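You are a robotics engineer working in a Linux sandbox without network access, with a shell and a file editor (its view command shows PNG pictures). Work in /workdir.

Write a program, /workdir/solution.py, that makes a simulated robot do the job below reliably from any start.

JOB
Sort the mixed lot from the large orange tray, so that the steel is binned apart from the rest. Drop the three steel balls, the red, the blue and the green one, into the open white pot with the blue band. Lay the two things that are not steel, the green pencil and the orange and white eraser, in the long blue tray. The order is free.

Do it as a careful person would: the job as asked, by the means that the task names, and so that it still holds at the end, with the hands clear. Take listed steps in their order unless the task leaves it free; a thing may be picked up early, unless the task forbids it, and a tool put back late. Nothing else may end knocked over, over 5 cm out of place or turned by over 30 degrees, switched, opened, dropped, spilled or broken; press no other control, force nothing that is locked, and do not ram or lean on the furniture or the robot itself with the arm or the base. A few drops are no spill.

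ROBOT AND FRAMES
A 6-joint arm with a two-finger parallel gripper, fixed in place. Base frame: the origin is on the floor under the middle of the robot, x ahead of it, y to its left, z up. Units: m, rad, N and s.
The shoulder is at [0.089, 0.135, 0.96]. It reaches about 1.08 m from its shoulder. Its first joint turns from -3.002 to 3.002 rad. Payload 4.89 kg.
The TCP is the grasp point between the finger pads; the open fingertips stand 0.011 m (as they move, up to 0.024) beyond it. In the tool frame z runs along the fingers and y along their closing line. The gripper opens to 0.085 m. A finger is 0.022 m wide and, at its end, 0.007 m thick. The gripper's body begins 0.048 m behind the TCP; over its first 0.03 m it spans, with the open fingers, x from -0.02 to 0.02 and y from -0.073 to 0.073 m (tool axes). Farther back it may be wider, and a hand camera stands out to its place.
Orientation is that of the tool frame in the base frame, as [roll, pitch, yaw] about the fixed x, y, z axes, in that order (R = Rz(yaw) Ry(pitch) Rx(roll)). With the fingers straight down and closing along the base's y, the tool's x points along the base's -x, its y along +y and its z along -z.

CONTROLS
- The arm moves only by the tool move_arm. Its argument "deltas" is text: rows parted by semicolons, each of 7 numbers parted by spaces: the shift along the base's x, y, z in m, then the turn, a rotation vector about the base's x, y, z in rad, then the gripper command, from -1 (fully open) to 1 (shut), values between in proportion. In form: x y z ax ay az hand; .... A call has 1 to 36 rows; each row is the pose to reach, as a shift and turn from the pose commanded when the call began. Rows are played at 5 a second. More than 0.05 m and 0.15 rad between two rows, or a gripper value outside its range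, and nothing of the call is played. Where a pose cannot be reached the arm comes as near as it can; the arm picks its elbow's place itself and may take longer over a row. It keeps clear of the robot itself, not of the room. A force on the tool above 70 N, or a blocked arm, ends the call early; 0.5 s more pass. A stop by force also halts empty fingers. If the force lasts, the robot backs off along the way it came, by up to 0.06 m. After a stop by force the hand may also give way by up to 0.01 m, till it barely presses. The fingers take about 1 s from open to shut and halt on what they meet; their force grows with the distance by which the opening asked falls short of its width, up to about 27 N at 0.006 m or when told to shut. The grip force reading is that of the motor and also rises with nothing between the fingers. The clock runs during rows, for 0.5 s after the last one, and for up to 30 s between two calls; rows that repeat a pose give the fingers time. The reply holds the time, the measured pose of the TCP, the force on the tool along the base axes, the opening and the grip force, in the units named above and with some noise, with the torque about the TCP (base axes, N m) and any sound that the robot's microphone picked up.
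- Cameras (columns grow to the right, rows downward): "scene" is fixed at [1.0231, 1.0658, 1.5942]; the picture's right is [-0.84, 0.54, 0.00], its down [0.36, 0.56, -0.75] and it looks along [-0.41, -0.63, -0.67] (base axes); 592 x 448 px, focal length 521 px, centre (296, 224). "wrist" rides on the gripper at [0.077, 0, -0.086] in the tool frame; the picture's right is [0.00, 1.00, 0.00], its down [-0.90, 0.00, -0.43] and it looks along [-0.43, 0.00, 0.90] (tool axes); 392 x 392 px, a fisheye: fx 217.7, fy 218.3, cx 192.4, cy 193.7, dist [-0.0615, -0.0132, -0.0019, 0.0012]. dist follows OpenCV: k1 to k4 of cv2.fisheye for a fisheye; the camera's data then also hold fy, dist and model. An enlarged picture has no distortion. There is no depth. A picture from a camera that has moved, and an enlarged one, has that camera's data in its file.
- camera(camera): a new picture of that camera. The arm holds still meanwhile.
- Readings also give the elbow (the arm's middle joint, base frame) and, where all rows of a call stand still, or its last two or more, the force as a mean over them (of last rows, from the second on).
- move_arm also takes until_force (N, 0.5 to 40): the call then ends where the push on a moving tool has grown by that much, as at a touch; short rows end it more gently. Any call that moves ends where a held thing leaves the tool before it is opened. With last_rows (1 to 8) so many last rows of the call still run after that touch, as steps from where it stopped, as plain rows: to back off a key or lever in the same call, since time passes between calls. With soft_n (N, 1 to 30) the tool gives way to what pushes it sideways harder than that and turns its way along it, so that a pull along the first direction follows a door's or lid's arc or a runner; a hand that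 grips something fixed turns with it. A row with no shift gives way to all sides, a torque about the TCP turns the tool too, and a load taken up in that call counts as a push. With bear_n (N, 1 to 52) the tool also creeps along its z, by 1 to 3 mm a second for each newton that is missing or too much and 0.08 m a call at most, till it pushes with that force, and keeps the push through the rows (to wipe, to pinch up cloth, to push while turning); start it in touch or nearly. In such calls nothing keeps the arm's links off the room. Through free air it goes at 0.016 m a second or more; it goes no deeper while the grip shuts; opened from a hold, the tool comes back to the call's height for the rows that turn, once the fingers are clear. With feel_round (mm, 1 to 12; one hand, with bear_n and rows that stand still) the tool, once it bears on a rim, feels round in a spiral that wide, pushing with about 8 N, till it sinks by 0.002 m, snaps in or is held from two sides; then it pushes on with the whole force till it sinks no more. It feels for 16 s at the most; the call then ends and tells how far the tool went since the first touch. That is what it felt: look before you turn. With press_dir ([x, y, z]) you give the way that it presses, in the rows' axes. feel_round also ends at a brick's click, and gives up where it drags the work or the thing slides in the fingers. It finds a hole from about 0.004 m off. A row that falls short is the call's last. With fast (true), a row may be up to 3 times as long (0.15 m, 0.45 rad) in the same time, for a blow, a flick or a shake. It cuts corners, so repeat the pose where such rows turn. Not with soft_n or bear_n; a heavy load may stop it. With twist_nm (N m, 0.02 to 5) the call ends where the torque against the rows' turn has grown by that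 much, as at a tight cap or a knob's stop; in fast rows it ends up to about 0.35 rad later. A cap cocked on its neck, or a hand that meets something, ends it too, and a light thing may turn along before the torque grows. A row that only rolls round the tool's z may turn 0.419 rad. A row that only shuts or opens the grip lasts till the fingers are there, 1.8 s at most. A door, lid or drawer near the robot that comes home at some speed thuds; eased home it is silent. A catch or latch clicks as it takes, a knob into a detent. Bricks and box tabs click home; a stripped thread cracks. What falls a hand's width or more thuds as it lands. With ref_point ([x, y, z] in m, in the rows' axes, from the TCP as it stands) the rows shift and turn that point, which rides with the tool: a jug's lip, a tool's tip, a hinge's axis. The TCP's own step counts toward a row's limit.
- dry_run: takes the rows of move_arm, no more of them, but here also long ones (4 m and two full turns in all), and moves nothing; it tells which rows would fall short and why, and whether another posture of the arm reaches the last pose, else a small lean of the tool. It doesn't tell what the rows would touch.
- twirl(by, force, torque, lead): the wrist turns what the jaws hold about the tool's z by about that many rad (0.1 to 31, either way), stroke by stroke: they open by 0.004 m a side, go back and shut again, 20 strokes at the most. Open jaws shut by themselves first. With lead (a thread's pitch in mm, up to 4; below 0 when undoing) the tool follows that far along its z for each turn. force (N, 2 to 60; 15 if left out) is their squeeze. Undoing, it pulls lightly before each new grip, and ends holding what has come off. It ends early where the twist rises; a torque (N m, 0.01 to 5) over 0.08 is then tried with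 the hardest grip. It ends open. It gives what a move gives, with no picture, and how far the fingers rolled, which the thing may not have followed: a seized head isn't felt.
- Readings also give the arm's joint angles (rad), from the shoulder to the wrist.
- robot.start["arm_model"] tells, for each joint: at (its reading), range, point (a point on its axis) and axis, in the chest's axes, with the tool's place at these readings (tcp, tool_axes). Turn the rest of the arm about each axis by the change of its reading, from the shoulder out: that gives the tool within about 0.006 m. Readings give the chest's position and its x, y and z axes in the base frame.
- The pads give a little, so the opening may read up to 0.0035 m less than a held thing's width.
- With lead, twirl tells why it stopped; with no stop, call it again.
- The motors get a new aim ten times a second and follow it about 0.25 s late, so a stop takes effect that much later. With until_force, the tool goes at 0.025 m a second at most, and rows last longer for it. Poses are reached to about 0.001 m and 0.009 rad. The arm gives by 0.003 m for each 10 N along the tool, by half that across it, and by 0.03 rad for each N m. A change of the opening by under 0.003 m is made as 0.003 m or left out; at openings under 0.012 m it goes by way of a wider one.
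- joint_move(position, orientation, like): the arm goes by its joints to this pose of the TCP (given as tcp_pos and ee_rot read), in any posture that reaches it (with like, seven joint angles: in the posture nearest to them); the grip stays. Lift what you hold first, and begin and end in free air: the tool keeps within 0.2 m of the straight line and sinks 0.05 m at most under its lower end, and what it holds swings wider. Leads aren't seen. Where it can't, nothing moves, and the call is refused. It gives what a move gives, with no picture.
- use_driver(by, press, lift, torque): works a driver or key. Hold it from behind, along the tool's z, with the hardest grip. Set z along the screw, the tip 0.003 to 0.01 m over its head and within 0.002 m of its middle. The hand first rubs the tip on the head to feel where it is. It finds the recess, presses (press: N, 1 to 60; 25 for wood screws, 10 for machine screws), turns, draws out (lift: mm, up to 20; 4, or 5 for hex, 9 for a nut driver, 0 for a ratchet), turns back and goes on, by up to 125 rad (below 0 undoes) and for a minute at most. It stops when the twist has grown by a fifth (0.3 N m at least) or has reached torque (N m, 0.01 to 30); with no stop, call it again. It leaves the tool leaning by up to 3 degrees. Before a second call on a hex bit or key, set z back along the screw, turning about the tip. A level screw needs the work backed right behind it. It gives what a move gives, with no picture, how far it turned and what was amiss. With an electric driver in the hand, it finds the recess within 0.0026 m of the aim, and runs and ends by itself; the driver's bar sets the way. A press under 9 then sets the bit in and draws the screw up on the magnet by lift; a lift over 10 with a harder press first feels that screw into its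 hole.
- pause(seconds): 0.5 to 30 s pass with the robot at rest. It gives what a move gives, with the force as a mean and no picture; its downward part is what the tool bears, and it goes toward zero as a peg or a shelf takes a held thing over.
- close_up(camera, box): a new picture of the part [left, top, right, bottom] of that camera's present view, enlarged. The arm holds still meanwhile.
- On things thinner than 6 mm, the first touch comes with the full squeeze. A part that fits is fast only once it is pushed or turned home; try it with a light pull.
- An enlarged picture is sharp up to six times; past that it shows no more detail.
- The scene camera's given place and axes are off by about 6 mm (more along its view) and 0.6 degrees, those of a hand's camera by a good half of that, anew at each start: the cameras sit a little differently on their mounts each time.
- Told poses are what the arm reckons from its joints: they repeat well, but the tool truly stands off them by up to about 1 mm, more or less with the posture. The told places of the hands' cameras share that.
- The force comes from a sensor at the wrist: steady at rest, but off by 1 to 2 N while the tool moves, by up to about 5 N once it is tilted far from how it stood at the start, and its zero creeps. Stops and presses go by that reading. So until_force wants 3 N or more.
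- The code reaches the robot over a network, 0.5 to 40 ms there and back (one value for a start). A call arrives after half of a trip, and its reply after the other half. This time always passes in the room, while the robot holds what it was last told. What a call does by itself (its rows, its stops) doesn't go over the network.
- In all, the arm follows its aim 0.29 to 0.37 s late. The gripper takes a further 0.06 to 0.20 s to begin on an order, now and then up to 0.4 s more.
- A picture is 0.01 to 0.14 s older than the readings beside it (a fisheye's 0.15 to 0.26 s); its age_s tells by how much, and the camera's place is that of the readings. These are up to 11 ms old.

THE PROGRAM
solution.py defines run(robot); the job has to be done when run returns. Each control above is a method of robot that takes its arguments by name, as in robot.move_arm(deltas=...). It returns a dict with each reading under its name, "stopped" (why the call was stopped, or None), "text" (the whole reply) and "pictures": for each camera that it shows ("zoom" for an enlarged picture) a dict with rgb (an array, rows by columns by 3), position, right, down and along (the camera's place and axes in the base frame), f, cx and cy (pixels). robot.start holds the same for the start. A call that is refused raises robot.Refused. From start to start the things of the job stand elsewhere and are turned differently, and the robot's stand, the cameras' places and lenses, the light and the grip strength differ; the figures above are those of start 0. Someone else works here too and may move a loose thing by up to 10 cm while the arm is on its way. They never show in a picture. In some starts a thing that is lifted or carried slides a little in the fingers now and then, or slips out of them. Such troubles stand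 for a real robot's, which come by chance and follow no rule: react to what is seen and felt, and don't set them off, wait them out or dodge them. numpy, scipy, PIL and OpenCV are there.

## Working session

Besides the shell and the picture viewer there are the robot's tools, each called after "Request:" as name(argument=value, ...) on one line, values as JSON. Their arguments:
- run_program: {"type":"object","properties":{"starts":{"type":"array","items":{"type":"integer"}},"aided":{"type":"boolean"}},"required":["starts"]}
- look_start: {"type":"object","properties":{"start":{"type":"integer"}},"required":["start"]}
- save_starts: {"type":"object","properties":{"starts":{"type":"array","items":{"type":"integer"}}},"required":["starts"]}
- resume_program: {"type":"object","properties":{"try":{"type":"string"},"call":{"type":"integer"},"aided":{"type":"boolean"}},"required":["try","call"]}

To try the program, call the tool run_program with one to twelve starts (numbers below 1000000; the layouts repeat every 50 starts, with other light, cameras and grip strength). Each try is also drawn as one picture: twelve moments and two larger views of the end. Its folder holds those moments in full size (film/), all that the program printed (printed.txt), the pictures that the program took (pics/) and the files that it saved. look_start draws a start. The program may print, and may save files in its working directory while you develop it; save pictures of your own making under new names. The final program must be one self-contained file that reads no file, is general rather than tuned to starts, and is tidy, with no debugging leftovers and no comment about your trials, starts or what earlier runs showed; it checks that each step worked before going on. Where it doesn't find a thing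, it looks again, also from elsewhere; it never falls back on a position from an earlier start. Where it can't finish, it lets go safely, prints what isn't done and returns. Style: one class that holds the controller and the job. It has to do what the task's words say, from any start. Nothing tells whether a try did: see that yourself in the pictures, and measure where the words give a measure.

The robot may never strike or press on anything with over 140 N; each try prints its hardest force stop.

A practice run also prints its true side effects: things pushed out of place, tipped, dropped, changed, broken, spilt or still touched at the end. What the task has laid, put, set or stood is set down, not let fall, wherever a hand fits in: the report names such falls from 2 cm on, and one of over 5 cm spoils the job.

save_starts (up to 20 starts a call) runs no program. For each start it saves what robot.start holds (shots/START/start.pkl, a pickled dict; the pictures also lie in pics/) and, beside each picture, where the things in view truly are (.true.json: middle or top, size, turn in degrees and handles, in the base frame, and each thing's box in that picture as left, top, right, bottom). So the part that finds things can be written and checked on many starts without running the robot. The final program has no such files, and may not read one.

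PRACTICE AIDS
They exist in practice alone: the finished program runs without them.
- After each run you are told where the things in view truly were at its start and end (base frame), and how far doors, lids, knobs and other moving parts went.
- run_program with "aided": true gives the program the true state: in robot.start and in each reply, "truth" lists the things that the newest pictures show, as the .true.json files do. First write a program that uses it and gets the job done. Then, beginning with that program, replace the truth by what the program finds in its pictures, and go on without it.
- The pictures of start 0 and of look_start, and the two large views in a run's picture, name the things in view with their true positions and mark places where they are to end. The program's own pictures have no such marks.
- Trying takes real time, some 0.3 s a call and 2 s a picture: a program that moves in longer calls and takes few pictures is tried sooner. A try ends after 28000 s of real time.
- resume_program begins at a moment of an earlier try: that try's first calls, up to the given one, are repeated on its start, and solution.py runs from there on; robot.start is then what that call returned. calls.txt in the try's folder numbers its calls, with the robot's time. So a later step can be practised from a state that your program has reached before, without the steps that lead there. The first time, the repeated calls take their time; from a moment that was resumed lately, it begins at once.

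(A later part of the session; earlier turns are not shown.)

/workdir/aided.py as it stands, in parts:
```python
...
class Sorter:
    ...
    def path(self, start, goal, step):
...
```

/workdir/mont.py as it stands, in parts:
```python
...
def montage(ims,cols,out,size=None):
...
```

View /workdir/pics/a.png

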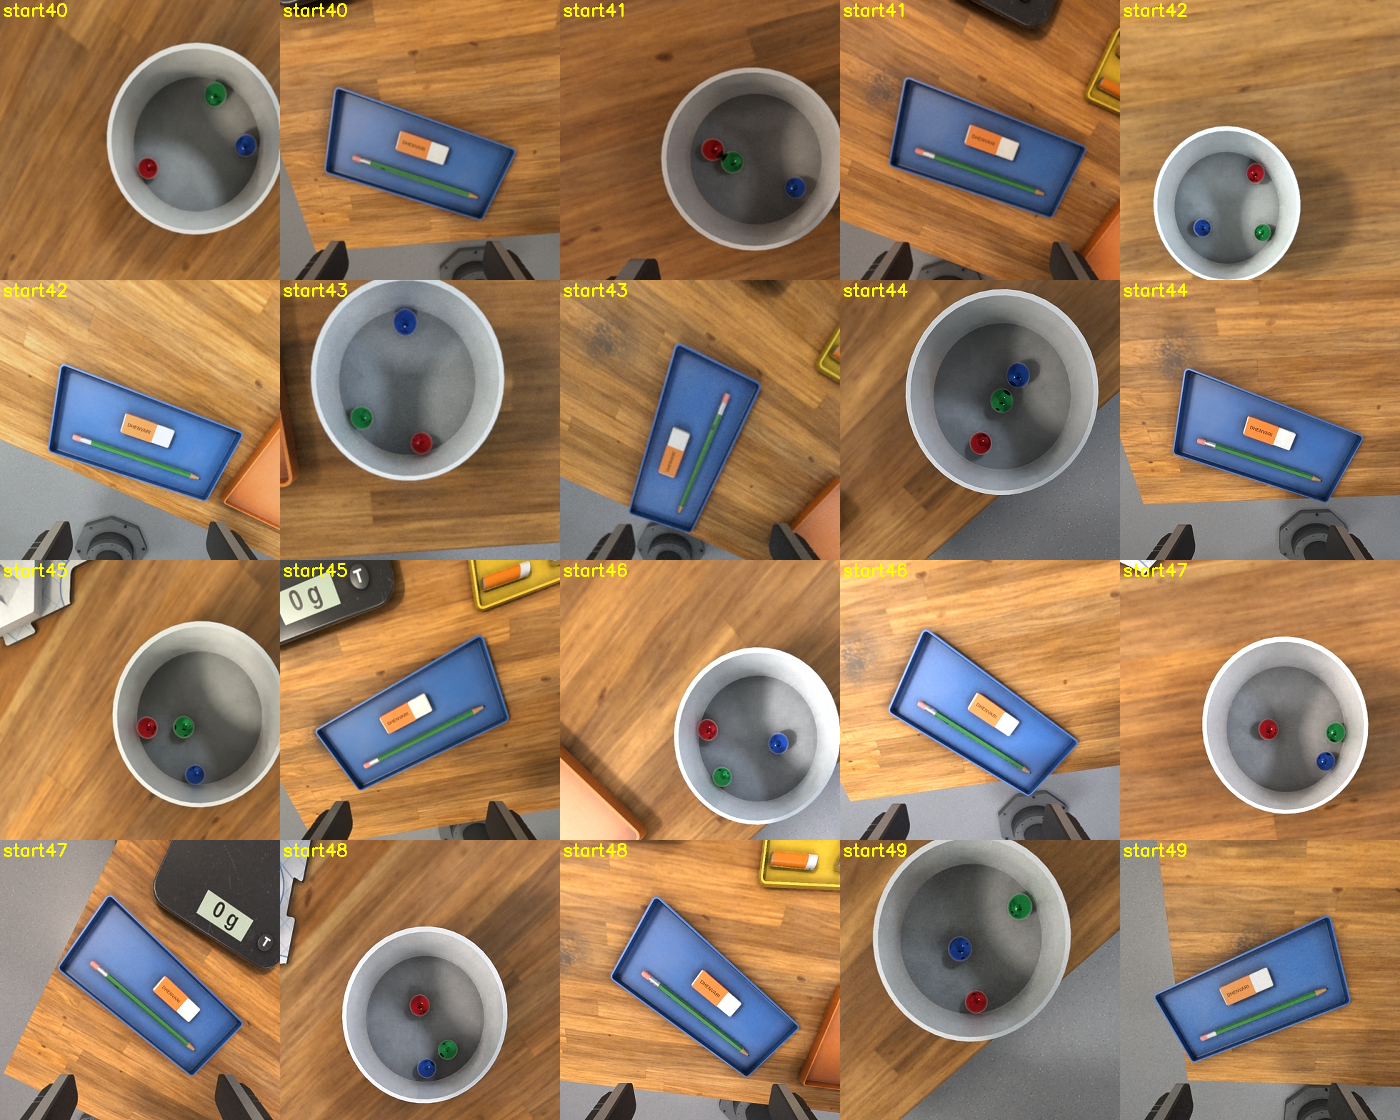

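```bash
cd /workdir && cat mont.py; sed -n 30,70p runs/029_start42/calls.txt; ls runs/029_start42/pics | grep png | head -50; sed -n 128,170p runs/028_start38/calls.txt
```

```text
import sys,cv2,numpy as np
def montage(ims,cols,out,size=None):
    if size: ims=[cv2.resize(i,(int(i.shape[1]*size/i.shape[0]),size),interpolation=cv2.INTER_CUBIC) for i in ims]
    h=max(i.shape[0] for i in ims); w=max(i.shape[1] for i in ims)
    rows=(len(ims)+cols-1)//cols
    M=np.zeros((rows*h,cols*w,3),np.uint8)
    for k,i in enumerate(ims):
        if i.ndim==2: i=np.dstack([i]*3)
        M[k//cols*h:k//cols*h+i.shape[0],k%cols*w:k%cols*w+i.shape[1]]=i
    cv2.imwrite(out,M)
if __name__=='__main__':
    ims=[]
    for f in sys.argv[4:]:
        i=cv2.imread(f); cv2.putText(i,f.split('/')[-1][:-4],(2,12),0,0.45,(0,255,255),1); ims.append(i)
    montage(ims,int(sys.argv[2]),sys.argv[1],int(sys.argv[3]))
30 36.3 s camera
31 36.4 s close_up
32 40.8 s move_arm
33 40.8 s camera
34 40.8 s close_up
35 43.8 s move_arm
36 43.9 s camera
37 43.9 s close_up
38 46.5 s move_arm
39 48.9 s move_arm
40 52.3 s move_arm
41 52.3 s camera
42 52.4 s close_up
43 54.6 s move_arm
44 56.6 s move_arm
45 58.8 s move_arm
46 60.0 s move_arm
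47 61.9 s move_arm
48 63.3 s move_arm
49 67.3 s move_arm
50 67.3 s camera
51 67.4 s close_up
52 69.1 s move_arm
53 71.0 s move_arm
54 72.8 s move_arm
55 74.6 s move_arm
56 79.3 s move_arm
57 81.9 s move_arm
58 81.9 s camera
59 82.0 s close_up
60 86.0 s move_arm
61 86.0 s camera
62 86.0 s close_up
63 88.6 s move_arm
64 90.8 s move_arm
65 92.7 s move_arm
66 92.7 s camera
67 92.7 s close_up
68 94.2 s move_arm
69 96.2 s move_arm
70 98.1 s move_arm
000_scene.png
000_wrist.png
002_wrist.png
003_zoom.png
006_wrist.png
007_zoom.png
008_wrist.png
009_zoom.png
010_wrist.png
011_zoom.png
014_wrist.png
015_zoom.png
017_wrist.png
018_zoom.png
021_wrist.png
022_zoom.png
024_wrist.png
025_zoom.png
028_wrist.png
029_zoom.png
031_wrist.png
032_zoom.png
035_wrist.png
036_zoom.png
038_wrist.png
039_zoom.png
042_wrist.png
043_zoom.png
048_wrist.png
049_zoom.png
060_wrist.png
061_zoom.png
070_wrist.png
071_zoom.png
074_wrist.png
075_zoom.png
080_wrist.png
081_zoom.png
091_wrist.png
092_zoom.png
095_wrist.png
100_wrist.png
101_zoom.png
104_wrist.png
105_zoom.png
109_wrist.png
110_zoom.png
120_wrist.png
121_zoom.png
125_wrist.png
128 177.3 s move_arm
129 179.4 s move_arm
130 181.5 s move_arm
131 182.8 s move_arm
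132 184.9 s move_arm
133 186.4 s move_arm
134 191.3 s move_arm
135 191.3 s camera
136 191.4 s close_up
137 192.8 s move_arm
138 195.9 s move_arm
139 195.9 s camera
140 197.7 s move_arm
141 199.4 s move_arm
142 202.1 s move_arm
143 202.1 s camera
144 202.1 s close_up
145 205.4 s move_arm
146 205.4 s camera
147 205.4 s close_up
148 207.7 s camera
149 207.8 s close_up
150 209.1 s move_arm
151 211.4 s move_arm
152 214.9 s move_arm
153 214.9 s camera
154 215.0 s close_up
155 216.6 s move_arm
156 218.7 s move_arm
157 220.7 s move_arm
158 222.0 s move_arm
159 224.1 s move_arm
160 226.2 s move_arm
161 228.3 s move_arm
162 233.0 s move_arm
163 235.7 s move_arm
164 235.7 s camera
165 235.8 s close_up
166 238.5 s move_arm
167 238.5 s camera
168 238.5 s close_up
169 239.9 s camera
170 240.0 s close_up
```

```bash
cd /workdir && python3 - <<'E'
import glob,cv2,json,os
from mont import montage
def m(d,lo,hi,out):
    ims=[]
    for z in sorted(glob.glob(d+'/pics/*zoom.png')):
        n=int(os.path.basename(z)[:3])
        if lo<=n<=hi:
            i=cv2.imread(z); c=json.load(open(z[:-4]+'.json'))
            cv2.putText(i,d.split('_')[-1]+' #%d'%n,(4,22),0,0.7,(0,255,255),2); ims.append(i)
            print(d,n,[round(x,3) for x in c['position']])
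    return ims
a=m('runs/028_start34',36,70,0)+m('runs/029_start42',36,75,0)
montage(a,4,'pics/inc_pencil.png',340)
b=m('runs/028_start38',168,230,0)
montage(b,4,'pics/inc_eraser.png',340)
E
```

```text
runs/028_start34 37 [0.347, 0.865, 1.054]
runs/028_start34 40 [0.663, 0.585, 1.054]
runs/028_start34 47 [0.646, 0.508, 0.958]
runs/028_start34 58 [0.329, 0.749, 0.953]
runs/028_start34 69 [0.206, 0.785, 1.054]
runs/029_start42 36 [0.861, 0.447, 1.034]
runs/029_start42 39 [0.515, 0.792, 1.054]
runs/029_start42 43 [0.696, 0.621, 1.054]
runs/029_start42 49 [0.68, 0.545, 0.959]
runs/029_start42 61 [0.505, 0.698, 0.953]
runs/029_start42 71 [0.376, 0.719, 1.054]
runs/029_start42 75 [0.639, 0.595, 1.05]
runs/028_start38 170 [0.89, 0.349, 1.032]
runs/028_start38 174 [0.706, 0.632, 1.052]
runs/028_start38 176 [0.706, 0.632, 1.052]
runs/028_start38 181 [0.692, 0.554, 0.957]
runs/028_start38 194 [0.568, 0.588, 1.052]
runs/028_start38 197 [0.605, 0.508, 1.052]
runs/028_start38 199 [0.605, 0.508, 1.052]
runs/028_start38 205 [0.618, 0.569, 0.957]
runs/028_start38 215 [0.494, 0.624, 0.951]
runs/028_start38 225 [0.495, 0.626, 1.052]
runs/028_start38 227 [0.495, 0.626, 1.052]
runs/028_start38 230 [0.496, 0.627, 1.052]
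```

View /workdir/pics/inc_pencil.png

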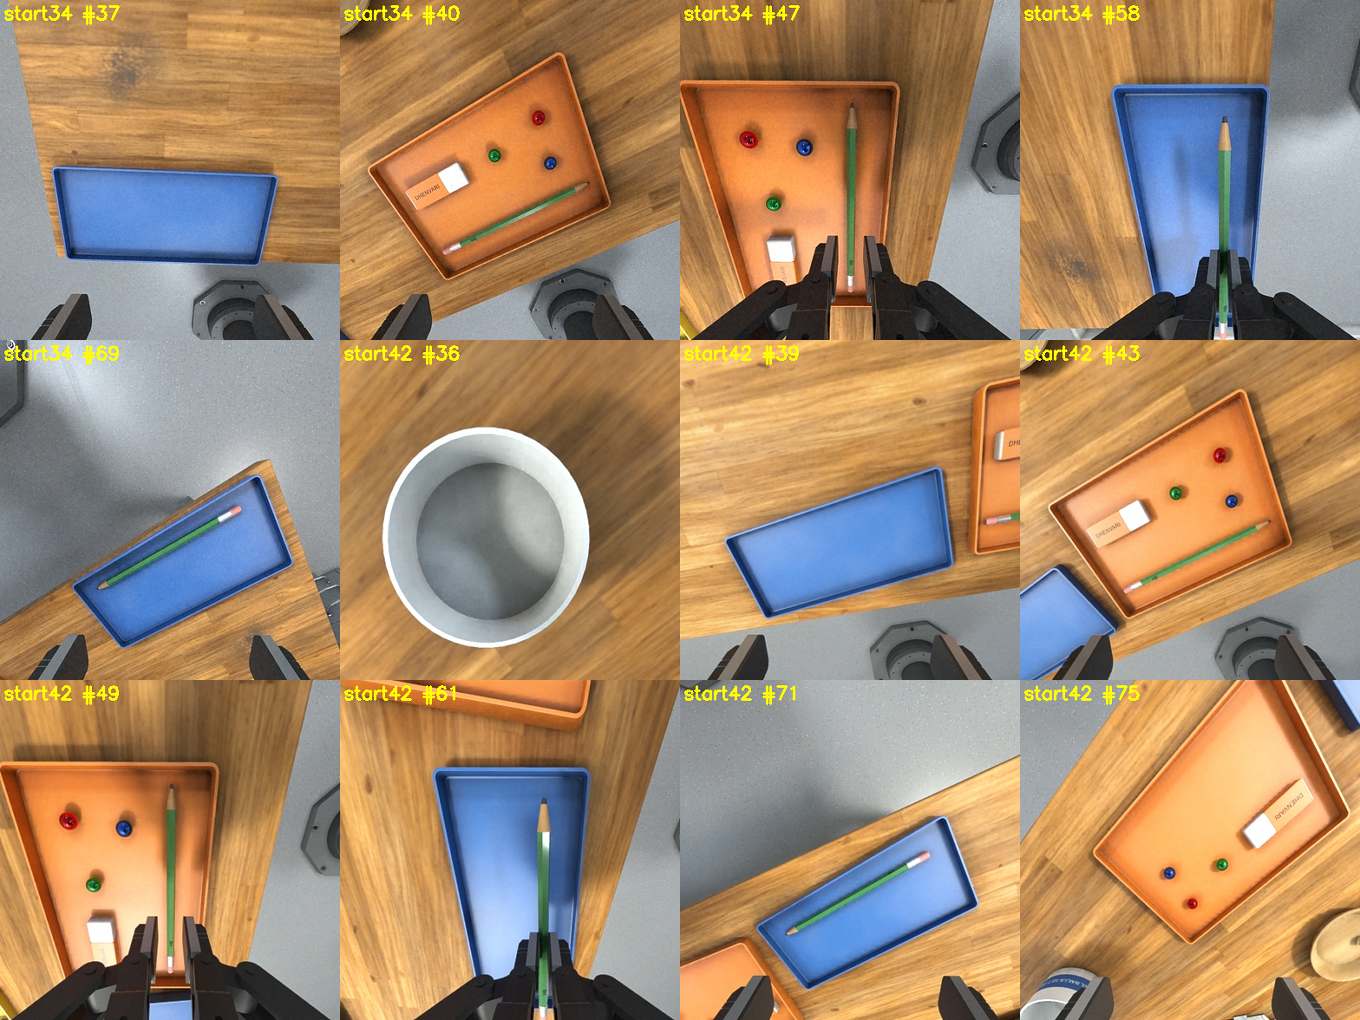

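View /workdir/pics/inc_eraser.png

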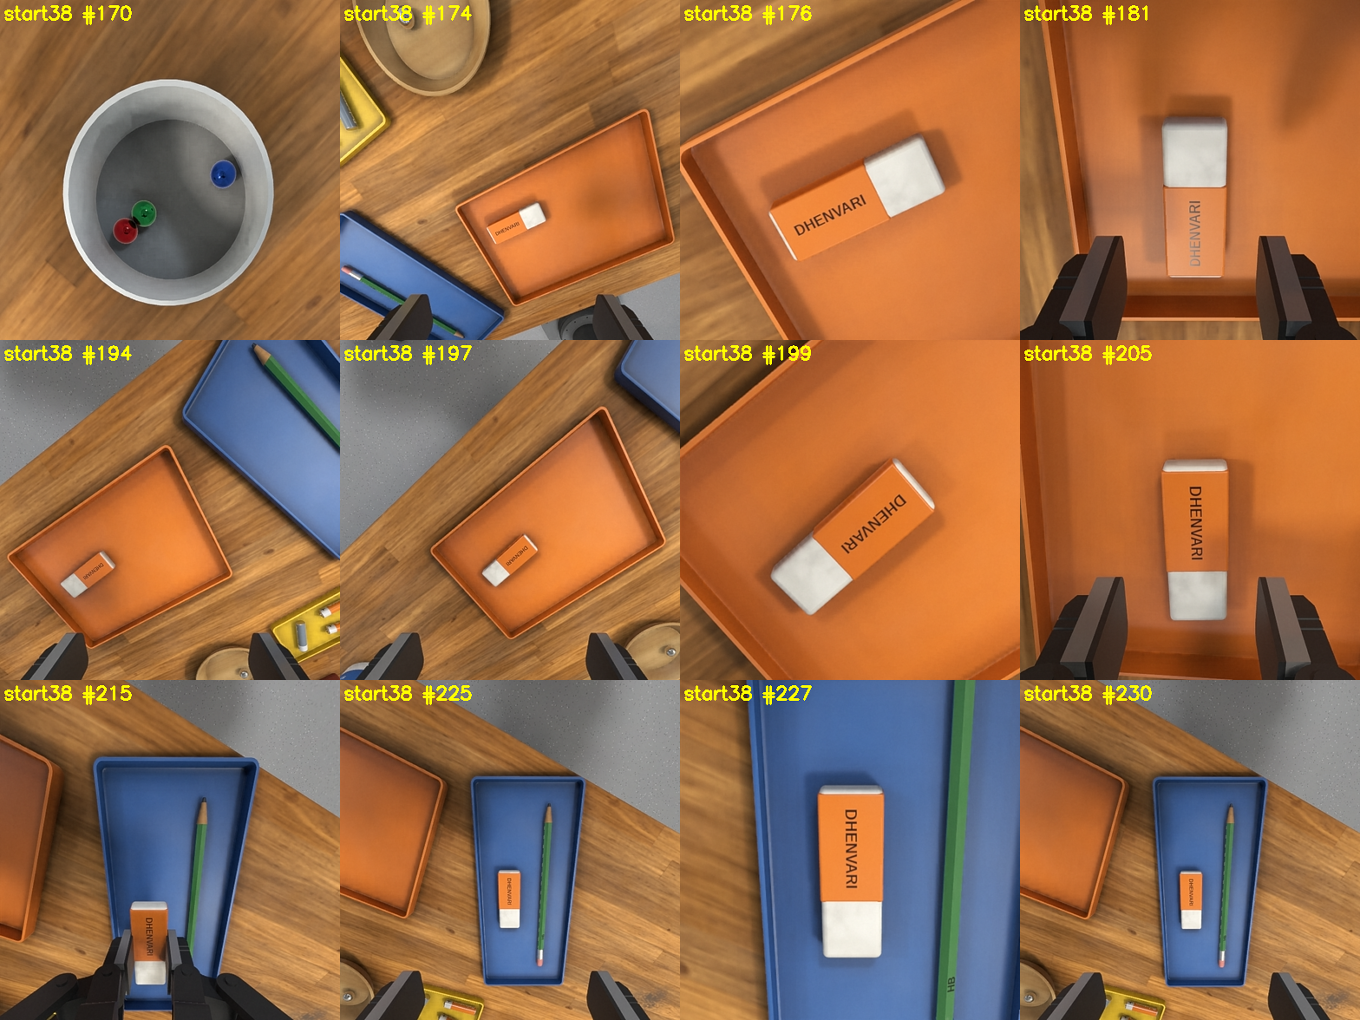

